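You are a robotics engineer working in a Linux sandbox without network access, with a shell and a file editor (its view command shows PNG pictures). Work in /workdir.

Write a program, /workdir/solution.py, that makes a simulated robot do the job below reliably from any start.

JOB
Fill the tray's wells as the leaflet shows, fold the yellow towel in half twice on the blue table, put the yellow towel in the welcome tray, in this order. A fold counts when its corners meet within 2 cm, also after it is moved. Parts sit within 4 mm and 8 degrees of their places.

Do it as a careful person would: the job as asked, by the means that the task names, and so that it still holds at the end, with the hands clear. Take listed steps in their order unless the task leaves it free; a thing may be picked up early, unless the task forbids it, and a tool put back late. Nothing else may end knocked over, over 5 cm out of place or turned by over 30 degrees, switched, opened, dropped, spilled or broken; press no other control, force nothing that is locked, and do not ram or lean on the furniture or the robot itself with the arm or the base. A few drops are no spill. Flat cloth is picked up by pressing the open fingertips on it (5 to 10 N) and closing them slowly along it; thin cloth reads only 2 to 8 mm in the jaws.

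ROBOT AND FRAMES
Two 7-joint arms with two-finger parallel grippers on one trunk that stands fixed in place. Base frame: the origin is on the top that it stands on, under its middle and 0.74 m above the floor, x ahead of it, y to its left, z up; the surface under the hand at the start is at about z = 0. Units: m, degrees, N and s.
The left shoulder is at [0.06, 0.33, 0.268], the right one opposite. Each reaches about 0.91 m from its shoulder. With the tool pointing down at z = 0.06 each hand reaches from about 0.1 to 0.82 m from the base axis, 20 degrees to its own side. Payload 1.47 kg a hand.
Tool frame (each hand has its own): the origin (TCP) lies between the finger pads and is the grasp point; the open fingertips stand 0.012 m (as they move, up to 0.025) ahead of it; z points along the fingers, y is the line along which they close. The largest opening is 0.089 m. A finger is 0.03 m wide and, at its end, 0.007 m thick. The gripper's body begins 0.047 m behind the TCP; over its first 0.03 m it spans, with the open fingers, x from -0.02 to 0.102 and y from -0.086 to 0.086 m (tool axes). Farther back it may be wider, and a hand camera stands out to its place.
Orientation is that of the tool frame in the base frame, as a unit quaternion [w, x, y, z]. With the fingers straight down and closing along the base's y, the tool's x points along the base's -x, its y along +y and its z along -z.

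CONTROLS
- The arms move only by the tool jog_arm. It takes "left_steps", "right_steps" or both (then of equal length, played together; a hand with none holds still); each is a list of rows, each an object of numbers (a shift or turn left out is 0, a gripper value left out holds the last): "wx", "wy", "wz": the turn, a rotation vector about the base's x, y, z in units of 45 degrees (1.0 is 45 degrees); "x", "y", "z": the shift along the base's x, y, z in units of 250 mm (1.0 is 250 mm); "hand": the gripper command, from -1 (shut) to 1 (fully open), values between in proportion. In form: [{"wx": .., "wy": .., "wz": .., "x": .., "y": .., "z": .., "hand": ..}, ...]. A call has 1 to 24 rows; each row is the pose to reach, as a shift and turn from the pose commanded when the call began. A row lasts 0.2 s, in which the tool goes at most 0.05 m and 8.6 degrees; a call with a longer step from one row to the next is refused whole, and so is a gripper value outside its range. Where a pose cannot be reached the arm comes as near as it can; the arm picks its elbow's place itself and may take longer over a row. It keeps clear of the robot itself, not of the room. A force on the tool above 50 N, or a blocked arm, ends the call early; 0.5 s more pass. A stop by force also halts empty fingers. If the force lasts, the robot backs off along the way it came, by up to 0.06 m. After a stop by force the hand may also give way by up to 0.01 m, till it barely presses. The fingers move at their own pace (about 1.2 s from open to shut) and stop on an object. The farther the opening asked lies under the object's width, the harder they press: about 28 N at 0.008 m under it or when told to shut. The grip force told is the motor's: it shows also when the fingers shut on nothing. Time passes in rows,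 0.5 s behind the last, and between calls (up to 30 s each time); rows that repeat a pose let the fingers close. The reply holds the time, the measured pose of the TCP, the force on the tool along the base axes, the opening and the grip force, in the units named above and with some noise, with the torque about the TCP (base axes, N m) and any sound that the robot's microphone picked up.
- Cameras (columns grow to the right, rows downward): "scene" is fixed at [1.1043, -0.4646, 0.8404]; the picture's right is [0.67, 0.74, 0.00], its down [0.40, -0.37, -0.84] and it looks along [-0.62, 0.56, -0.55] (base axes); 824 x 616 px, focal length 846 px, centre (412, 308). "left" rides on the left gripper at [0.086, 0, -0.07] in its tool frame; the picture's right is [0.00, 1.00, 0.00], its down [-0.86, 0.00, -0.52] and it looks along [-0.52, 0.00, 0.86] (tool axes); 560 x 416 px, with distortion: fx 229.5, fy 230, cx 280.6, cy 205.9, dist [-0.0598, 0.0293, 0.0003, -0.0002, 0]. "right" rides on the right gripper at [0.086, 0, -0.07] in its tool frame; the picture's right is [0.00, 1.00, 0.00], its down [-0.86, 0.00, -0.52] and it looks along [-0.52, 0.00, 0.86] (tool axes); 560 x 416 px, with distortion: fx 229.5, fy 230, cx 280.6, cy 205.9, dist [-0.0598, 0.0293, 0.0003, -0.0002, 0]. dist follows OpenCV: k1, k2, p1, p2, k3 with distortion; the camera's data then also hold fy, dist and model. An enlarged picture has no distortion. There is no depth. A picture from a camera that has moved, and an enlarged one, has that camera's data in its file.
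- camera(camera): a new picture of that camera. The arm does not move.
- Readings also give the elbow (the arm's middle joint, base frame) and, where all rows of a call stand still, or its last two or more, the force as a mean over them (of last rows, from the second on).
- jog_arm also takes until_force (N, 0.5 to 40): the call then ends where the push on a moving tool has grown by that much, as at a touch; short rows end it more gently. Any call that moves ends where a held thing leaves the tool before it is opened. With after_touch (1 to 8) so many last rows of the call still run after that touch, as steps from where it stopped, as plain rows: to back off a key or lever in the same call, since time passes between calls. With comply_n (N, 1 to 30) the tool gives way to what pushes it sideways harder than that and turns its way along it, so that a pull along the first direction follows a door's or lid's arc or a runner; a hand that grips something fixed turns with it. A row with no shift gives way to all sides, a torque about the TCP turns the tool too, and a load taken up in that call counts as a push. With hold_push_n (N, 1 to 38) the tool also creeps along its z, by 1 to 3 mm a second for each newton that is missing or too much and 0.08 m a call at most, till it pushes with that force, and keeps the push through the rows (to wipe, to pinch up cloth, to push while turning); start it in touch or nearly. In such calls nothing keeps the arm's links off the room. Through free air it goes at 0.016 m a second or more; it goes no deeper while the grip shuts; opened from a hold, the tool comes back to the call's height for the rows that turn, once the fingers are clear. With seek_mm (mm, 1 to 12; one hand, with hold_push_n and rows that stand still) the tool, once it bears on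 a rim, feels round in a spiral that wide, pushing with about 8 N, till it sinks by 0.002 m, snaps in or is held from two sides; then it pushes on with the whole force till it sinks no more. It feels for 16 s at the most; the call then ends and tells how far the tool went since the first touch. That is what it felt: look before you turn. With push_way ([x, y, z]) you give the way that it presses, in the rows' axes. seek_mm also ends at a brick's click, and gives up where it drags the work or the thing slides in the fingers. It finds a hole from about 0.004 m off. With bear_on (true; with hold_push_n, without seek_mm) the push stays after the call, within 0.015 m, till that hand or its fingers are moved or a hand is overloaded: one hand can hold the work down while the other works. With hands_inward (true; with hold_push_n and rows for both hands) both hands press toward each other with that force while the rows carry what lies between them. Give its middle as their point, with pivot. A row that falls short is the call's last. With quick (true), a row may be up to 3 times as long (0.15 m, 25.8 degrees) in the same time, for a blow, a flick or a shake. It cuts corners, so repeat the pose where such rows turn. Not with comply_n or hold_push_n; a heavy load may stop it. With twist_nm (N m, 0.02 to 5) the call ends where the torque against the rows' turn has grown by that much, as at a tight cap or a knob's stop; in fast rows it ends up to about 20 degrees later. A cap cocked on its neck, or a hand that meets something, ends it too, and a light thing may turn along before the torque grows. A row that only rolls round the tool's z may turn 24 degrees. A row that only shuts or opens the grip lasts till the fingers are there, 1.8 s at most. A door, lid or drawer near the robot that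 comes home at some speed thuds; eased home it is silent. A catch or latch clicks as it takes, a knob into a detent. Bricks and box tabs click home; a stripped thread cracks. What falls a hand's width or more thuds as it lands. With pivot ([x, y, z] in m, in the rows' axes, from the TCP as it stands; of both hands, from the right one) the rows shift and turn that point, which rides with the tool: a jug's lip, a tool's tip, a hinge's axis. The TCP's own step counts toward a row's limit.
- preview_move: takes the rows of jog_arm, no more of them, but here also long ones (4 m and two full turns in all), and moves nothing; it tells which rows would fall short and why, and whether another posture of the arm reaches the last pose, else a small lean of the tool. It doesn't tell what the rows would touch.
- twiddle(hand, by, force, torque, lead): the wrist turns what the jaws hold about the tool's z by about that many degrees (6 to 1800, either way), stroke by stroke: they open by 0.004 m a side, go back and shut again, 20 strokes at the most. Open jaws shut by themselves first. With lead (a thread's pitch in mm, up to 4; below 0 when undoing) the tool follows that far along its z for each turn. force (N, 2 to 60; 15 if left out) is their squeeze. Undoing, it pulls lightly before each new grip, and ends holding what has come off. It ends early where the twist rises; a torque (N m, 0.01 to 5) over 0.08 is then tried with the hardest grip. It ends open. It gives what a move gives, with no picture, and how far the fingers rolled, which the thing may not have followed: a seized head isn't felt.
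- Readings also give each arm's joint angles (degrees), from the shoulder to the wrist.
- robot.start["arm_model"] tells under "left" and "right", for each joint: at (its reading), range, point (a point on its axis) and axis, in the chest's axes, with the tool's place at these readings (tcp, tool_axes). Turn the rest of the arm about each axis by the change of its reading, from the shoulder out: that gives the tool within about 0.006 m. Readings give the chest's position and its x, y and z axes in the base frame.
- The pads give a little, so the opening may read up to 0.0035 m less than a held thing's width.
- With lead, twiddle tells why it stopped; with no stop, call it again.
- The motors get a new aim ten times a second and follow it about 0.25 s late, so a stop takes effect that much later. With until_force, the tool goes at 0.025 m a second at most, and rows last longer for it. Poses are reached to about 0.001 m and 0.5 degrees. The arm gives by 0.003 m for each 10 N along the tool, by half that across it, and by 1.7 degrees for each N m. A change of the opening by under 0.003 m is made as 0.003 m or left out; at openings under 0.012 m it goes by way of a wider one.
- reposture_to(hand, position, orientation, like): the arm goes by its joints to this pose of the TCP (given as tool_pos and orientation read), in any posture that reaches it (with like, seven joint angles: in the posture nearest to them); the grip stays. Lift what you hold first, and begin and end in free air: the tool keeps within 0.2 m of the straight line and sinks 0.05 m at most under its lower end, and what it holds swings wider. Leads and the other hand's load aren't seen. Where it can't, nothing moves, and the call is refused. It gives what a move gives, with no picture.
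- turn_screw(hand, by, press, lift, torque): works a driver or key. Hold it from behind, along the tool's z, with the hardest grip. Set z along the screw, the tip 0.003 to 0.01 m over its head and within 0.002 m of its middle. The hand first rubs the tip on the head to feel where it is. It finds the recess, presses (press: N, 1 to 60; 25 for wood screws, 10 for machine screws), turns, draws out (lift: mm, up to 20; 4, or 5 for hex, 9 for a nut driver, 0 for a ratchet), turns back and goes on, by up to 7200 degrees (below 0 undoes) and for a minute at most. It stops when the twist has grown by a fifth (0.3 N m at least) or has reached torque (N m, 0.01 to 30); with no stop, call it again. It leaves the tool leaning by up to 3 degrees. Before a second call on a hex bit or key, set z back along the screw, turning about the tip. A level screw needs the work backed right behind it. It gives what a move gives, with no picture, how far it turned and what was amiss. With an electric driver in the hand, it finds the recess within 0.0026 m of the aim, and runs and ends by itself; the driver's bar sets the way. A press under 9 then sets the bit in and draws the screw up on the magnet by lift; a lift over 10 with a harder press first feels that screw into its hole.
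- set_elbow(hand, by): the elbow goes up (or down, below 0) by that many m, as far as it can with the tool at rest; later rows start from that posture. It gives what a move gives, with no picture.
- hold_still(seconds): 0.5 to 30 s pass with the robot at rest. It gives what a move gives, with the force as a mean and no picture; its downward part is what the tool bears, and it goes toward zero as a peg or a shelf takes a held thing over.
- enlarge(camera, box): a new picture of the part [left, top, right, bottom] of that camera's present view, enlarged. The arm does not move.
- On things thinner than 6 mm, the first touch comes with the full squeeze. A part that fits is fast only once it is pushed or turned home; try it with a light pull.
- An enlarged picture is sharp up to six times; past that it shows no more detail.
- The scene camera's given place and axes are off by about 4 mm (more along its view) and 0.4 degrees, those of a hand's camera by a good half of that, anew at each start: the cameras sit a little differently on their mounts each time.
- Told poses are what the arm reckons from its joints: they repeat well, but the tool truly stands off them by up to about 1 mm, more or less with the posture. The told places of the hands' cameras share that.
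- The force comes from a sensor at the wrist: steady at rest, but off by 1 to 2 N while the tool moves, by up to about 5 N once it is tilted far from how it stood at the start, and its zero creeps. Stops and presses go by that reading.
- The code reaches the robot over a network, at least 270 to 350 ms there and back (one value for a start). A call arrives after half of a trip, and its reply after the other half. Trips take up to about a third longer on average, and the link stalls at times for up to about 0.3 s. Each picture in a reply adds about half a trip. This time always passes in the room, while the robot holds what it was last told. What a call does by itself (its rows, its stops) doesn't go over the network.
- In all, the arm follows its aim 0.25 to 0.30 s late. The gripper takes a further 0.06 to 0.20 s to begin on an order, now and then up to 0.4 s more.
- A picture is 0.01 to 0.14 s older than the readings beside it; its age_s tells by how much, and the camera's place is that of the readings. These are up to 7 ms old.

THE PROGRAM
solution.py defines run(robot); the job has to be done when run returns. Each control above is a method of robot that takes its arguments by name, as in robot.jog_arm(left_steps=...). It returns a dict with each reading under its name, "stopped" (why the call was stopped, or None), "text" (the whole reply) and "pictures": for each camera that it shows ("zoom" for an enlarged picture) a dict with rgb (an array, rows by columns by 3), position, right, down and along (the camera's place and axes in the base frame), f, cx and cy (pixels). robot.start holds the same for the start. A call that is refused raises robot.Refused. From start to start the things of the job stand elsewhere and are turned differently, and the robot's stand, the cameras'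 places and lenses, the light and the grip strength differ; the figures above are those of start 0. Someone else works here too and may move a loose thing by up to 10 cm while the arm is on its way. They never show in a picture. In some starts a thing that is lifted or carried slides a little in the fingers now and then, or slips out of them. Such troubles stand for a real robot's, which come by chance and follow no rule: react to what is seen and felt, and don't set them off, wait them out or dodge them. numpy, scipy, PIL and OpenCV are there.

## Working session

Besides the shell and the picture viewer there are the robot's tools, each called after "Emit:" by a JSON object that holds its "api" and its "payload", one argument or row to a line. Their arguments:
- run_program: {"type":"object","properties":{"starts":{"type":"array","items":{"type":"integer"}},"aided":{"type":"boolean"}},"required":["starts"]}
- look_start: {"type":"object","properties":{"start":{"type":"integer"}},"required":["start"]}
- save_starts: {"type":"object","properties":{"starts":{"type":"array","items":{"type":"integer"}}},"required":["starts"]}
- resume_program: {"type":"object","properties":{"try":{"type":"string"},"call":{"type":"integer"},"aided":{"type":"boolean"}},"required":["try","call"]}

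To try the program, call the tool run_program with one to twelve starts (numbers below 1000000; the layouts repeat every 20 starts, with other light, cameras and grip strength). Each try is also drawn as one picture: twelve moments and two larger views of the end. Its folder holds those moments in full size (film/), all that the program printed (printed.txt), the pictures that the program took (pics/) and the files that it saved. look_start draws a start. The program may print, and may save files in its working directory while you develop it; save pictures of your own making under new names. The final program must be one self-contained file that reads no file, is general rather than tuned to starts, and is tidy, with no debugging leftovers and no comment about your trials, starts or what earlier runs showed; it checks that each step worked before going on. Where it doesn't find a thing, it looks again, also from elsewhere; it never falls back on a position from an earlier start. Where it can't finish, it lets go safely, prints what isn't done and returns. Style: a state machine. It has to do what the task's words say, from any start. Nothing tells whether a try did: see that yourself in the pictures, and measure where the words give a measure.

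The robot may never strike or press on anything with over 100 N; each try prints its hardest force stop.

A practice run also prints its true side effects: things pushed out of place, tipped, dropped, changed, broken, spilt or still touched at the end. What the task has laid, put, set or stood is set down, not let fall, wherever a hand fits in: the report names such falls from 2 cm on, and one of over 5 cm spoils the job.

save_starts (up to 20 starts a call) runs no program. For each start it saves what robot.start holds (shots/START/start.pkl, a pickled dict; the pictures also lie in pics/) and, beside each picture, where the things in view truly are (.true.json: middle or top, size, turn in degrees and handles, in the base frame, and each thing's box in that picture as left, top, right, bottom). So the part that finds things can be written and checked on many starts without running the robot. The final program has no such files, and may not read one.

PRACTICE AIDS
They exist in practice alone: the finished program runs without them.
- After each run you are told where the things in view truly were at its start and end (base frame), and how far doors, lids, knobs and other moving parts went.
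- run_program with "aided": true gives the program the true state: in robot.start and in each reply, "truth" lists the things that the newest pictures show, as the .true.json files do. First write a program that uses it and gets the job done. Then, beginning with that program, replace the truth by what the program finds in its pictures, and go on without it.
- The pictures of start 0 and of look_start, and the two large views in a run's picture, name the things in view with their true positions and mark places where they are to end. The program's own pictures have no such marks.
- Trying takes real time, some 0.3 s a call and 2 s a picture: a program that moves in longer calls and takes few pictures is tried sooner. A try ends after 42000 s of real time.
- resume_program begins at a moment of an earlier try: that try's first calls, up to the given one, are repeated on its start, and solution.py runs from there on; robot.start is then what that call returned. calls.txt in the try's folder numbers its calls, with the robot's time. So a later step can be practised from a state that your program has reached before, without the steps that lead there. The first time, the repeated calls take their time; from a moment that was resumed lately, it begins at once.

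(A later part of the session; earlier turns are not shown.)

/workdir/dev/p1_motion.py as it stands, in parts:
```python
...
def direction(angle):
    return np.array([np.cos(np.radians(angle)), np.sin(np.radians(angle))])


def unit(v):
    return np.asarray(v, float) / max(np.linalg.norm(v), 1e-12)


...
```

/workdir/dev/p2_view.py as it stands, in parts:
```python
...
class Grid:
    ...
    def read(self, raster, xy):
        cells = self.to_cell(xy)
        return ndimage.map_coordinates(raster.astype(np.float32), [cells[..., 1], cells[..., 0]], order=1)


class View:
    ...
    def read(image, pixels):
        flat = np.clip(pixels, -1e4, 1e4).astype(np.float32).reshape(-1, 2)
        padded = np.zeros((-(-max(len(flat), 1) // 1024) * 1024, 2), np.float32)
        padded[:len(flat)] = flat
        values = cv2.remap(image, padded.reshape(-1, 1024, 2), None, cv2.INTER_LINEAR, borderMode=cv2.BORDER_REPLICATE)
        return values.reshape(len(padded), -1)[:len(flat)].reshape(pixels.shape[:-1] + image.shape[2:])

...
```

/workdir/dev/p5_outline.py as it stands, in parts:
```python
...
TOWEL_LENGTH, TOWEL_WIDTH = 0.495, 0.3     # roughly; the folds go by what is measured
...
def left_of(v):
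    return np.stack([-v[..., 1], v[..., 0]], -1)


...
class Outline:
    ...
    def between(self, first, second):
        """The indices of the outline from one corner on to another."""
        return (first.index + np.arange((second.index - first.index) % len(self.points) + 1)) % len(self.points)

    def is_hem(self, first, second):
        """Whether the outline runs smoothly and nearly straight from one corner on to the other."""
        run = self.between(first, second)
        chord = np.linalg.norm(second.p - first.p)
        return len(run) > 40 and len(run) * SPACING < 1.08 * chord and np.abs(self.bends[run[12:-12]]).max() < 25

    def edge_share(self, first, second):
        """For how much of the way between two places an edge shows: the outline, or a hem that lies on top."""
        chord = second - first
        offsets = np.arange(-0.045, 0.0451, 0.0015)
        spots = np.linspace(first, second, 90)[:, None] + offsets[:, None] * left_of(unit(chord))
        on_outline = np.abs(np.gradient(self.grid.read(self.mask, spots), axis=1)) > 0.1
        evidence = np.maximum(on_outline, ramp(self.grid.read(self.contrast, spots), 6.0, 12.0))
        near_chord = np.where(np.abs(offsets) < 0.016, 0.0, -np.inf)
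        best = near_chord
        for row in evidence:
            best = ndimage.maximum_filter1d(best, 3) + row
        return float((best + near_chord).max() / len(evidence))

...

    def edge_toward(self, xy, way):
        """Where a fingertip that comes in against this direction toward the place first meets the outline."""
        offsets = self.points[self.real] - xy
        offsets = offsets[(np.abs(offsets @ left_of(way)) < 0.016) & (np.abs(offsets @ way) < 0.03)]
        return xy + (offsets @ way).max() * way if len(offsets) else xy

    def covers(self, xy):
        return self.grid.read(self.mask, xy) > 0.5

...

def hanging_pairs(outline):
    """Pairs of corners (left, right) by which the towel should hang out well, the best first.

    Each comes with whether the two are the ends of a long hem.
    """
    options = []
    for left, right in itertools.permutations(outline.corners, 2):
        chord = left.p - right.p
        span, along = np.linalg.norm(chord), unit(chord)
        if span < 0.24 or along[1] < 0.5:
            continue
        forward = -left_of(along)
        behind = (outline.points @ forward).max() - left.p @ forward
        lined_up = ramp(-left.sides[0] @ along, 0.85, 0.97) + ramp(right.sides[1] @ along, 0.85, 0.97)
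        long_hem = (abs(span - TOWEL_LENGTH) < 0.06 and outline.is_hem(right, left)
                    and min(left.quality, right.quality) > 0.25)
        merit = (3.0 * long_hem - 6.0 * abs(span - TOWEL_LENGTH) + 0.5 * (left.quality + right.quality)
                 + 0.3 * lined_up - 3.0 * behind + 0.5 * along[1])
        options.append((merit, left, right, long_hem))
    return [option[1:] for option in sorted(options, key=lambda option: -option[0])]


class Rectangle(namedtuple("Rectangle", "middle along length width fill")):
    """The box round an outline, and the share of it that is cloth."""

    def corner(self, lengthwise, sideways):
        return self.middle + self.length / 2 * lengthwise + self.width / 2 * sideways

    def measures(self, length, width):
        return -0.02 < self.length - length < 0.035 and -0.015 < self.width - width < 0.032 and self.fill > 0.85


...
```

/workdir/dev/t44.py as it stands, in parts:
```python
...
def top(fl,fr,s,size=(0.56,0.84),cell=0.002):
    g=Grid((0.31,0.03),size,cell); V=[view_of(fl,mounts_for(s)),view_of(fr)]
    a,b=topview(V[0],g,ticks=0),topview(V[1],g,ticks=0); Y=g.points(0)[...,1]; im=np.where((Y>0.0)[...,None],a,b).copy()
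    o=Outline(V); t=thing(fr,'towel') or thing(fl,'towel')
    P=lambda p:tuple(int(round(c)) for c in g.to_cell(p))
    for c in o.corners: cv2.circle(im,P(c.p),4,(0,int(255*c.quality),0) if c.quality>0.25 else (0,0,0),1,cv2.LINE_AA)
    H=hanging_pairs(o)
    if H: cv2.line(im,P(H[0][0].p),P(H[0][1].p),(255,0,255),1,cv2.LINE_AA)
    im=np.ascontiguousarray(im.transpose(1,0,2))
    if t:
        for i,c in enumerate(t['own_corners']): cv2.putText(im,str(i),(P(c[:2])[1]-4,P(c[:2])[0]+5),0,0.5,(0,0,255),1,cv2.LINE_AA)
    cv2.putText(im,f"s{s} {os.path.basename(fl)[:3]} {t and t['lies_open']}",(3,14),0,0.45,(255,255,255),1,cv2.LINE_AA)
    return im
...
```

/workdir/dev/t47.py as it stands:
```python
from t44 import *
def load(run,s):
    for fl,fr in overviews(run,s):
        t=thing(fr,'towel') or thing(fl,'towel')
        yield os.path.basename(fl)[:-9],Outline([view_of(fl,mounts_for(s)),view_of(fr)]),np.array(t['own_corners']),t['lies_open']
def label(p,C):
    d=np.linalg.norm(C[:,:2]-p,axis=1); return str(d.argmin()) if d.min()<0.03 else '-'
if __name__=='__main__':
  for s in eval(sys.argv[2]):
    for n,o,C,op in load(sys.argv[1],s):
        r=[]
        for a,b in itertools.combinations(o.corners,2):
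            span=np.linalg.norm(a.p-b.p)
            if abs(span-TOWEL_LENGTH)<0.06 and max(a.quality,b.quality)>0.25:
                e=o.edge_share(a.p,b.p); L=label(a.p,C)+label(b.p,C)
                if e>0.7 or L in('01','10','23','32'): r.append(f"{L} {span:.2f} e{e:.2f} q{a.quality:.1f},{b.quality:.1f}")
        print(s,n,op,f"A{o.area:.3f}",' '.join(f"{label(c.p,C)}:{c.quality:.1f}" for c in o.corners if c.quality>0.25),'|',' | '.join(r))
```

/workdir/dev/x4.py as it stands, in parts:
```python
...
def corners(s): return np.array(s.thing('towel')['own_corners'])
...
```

View /workdir/view/a.jpg

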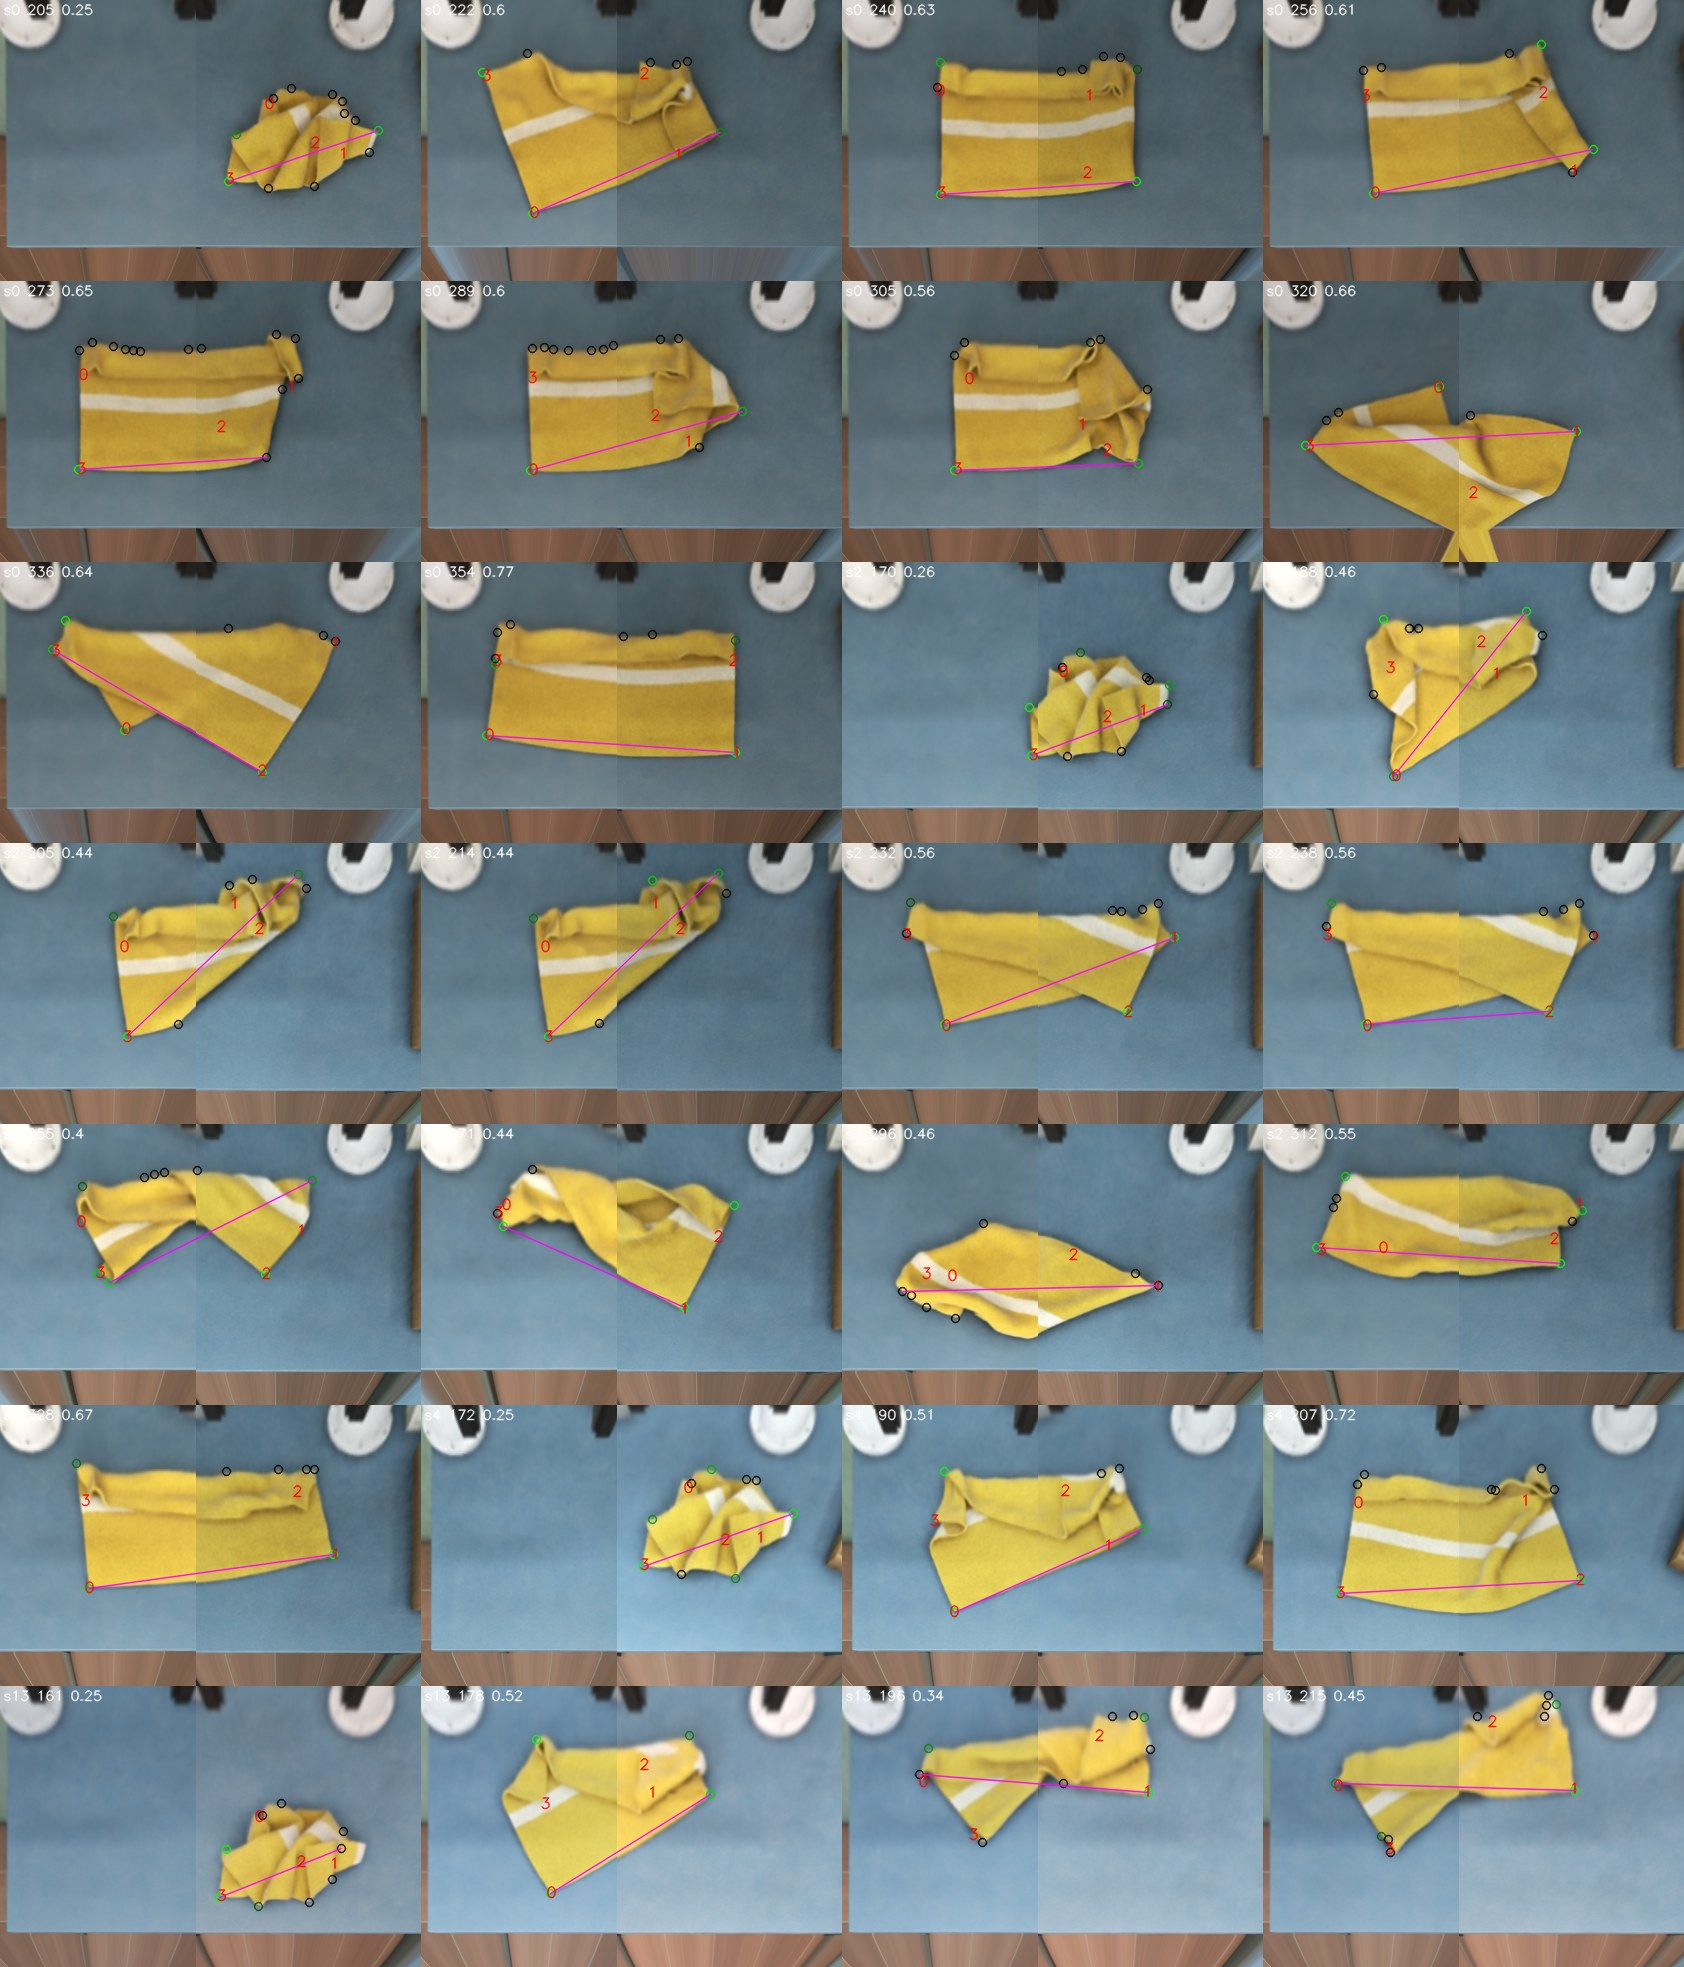

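```bash
cd /workdir/dev; cat > t50.py <<'E'
from t47 import *
def plain(o,c):
    u,v=c.sides; S=np.array([c.p+a*u+b*v for a in np.arange(0.008,0.06,0.004) for b in np.arange(0.008,0.06,0.004) if a+b<0.08])
    return np.percentile(o.grid.read(o.contrast,S),90), o.covers(S).mean()
for run,ss in (('037',(0,2,4,6,7,9,10,13)),('030',(1,15,16,18,19))):
  for s in ss:
    for k,(n,o,C,op) in enumerate(load(run,s)):
        if k<3: print(s,n,op,' '.join(f"{label(c.p,C)}:{c.quality:.1f}/{plain(o,c)[0]:.0f}/{plain(o,c)[1]:.1f}" for c in o.corners if c.quality>0.2 or label(c.p,C)!='-'))
E
python3 t50.py 2>&1 | tail -50
```

```text
0 205 0.25 3:1.0/37/1.0 -:0.9/51/1.0 0:0.0/43/0.9 -:0.6/20/1.0
0 222 0.6 0:1.0/9/1.0 -:0.6/23/1.0 -:0.2/64/1.0 2:0.0/74/0.7 3:1.0/8/1.0
0 240 0.63 0:0.0/77/0.6 3:1.0/8/1.0 -:1.0/9/1.0 -:0.3/44/1.0 -:0.8/22/1.0
2 170 0.26 3:1.0/22/1.0 -:0.3/56/0.9 -:0.7/58/0.9 -:0.4/67/1.0 0:0.0/90/1.0 -:1.0/34/1.0
2 188 0.46 0:0.5/45/1.0 -:1.0/28/1.0 -:1.0/34/1.0
2 205 0.44 3:1.0/7/1.0 -:0.5/74/0.9 -:0.5/36/1.0
4 172 0.25 3:1.0/29/1.0 -:0.5/46/1.0 -:1.0/45/1.0 -:0.7/62/1.0 0:0.0/38/1.0 -:0.6/16/1.0
4 190 0.51 0:1.0/6/1.0 -:0.8/36/1.0 -:1.0/30/1.0
4 207 0.72 3:1.0/6/1.0 2:1.0/7/1.0
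Traceback (most recent call last):
  File "/workdir/dev/t50.py", line 7, in <module>
    for k,(n,o,C,op) in enumerate(load(run,s)):
                        ~~~~~~~~~^^^^^^^^^^^^^
  File "/workdir/dev/t47.py", line 5, in load
    yield os.path.basename(fl)[:-9],Outline([view_of(fl,mounts_for(s)),view_of(fr)]),np.array(t['own_corners']),t['lies_open']
                                                                                              ~^^^^^^^^^^^^^^^
TypeError: 'NoneType' object is not subscriptable
```

```bash
cd /workdir/dev; cp p5_outline.py bak/p5_c.py; cp p7_towel.py bak/p7_c.py; cp p6_parts.py bak/p6_c.py; cp p3c_find.py bak/p3c_c.py
python3 - <<'E'
s=open('p5_outline.py').read()
a=s.index('def hanging_pairs'); b=s.index('class Rectangle')
s=s[:a]+'''def long_hems(outline):
    """The long hems that show at the towel's front, the best first, as (left end, right end, whether it lies flat and free)."""
    options = []
    for left, right in itertools.permutations(outline.corners, 2):
        span, along = np.linalg.norm(left.p - right.p), unit(left.p - right.p)
        in_front = ((left.p - outline.points) @ left_of(along)).max()
        crisp = max(left.quality * (-left.sides[0] @ along > 0.9), right.quality * (right.sides[1] @ along > 0.9))
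        if abs(span - TOWEL_LENGTH) > 0.045 or along[1] < 0.5 or in_front > 0.13 or crisp < 0.5:
            continue
        free = outline.is_hem(right, left)
        if free or outline.edge_share(left.p, right.p) > 0.9:
            merit = free + left.quality + right.quality - 20.0 * abs(span - TOWEL_LENGTH)
            options.append((merit, left.p, right.p, free and min(left.quality, right.quality) > 0.4))
    return [option[1:] for option in sorted(options, key=lambda option: -option[0])]


'''+s[b:]
s=s.replace('''    def edge_share(self''','''    def waviness(self, first, second):
        """How far the outline from one corner on to the other strays from a smooth bow."""
        along = unit(second.p - first.p)
        points = self.points[self.between(first, second)][4:-4]
        way, aside = points @ along, points @ left_of(along)
        return float(np.abs(aside - np.polyval(np.polyfit(way, aside, 2), way)).max())

    def edge_share(self''')
s=s.replace('''    def edge_toward(self''','''    def farthest(self, way):
        return self.points[(self.points @ way).argmax()]

    def tips(self):
        """The places where the towel juts out, those first that look most like one of its own corners."""
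        def merit(corner):
            inside = corner.p + np.array(list(itertools.product(np.arange(0.008, 0.045, 0.004), repeat=2))) @ corner.sides
            return corner.quality - 0.01 * np.percentile(self.grid.read(self.contrast, inside), 90)

        return ([corner.p for corner in sorted(self.corners, key=merit, reverse=True)]
                + [self.farthest(way) for way in direction(np.arange(0.0, 360.0, 45.0)).T])

    def edge_toward(self''')
open('p5_outline.py','w').write(s)
E
sed -i 's/H=hanging_pairs(o)/H=long_hems(o)/; s/cv2.line(im,P(H\[0\]\[0\].p),P(H\[0\]\[1\].p),(255,0,255)/cv2.line(im,P(H[0][0]),P(H[0][1]),(255,0,255) if H[0][2] else (255,0,0)/' t44.py
cat > t50.py <<'E'
from t47 import *
for run,ss in (('037',(0,2,4,7,9,10,13)),):
  for s in ss:
    r=[]
    for k,(n,o,C,op) in enumerate(load(run,s)):
        H=long_hems(o); r.append(f"{n[:3]} t{label(o.tips()[0],C)} "+','.join(label(a,C)+label(b,C)+'!'*f for a,b,f in H)+(' A%.3f'%o.area if H else ''))
    print(s,' | '.join(r))
E
python3 t50.py 2>&1 | tail -50
```

```text
Traceback (most recent call last):
  File "/workdir/dev/t50.py", line 6, in <module>
    H=long_hems(o); r.append(f"{n[:3]} t{label(o.tips()[0],C)} "+','.join(label(a,C)+label(b,C)+'!'*f for a,b,f in H)+(' A%.3f'%o.area if H else ''))
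                                                                 ~~~~~~~~^^^^^^^^^^^^^^^^^^^^^^^^^^^^^^^^^^^^^^^^^^^^
  File "/workdir/dev/t50.py", line 6, in <genexpr>
    H=long_hems(o); r.append(f"{n[:3]} t{label(o.tips()[0],C)} "+','.join(label(a,C)+label(b,C)+'!'*f for a,b,f in H)+(' A%.3f'%o.area if H else ''))
                                                                                                ~~~^~
TypeError: can't multiply sequence by non-int of type 'numpy.bool'
```

```bash
cd /workdir/dev; sed -i "s/'!'\*f /'!'*int(f) /" t50.py; python3 t50.py 2>&1 | tail -50
```

```text
0 205 t3  | 222 t3  | 240 t3  | 256 t0  | 273 t3  | 289 t0  | 305 t3  | 320 t3  | 336 t2 23 A0.101 | 354 t0 10! A0.116
2 170 t3  | 188 t-  | 205 t3  | 214 t3  | 232 t2  | 238 t0  | 255 t2  | 271 t1  | 296 t1  | 312 t- -3,-- A0.087 | 328 t1 10! A0.103
4 172 t3  | 190 t0  | 207 t2 23! A0.108
7 399 t3  | 414 t-  | 431 t3  | 447 t0  | 463 t3  | 480 t-  | 495 t1  | 510 t- 10,10 A0.069 | 526 t3  | 542 t2 23 A0.090 | 560 t1 10! A0.119 | 576 t3 23! A0.122
9 213 t3  | 231 t0  | 248 t3  | 265 t0  | 283 t-  | 299 t3  | 315 t-  | 349 t-  | 365 t0  | 381 t2 13 A0.071 | 397 t2  | 413 t2 -3 A0.046 | 429 t2  | 445 t0  | 461 t- 
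10 151 t-  | 168 t0  | 187 t3  | 203 t0 -0 A0.103 | 220 t3  | 236 t0  | 253 t3  | 268 t-  | 284 t-  | 303 t0 10! A0.108
13 161 t-  | 178 t0  | 196 t1 10 A0.061 | 215 t1  | 232 t2 23! A0.116
```

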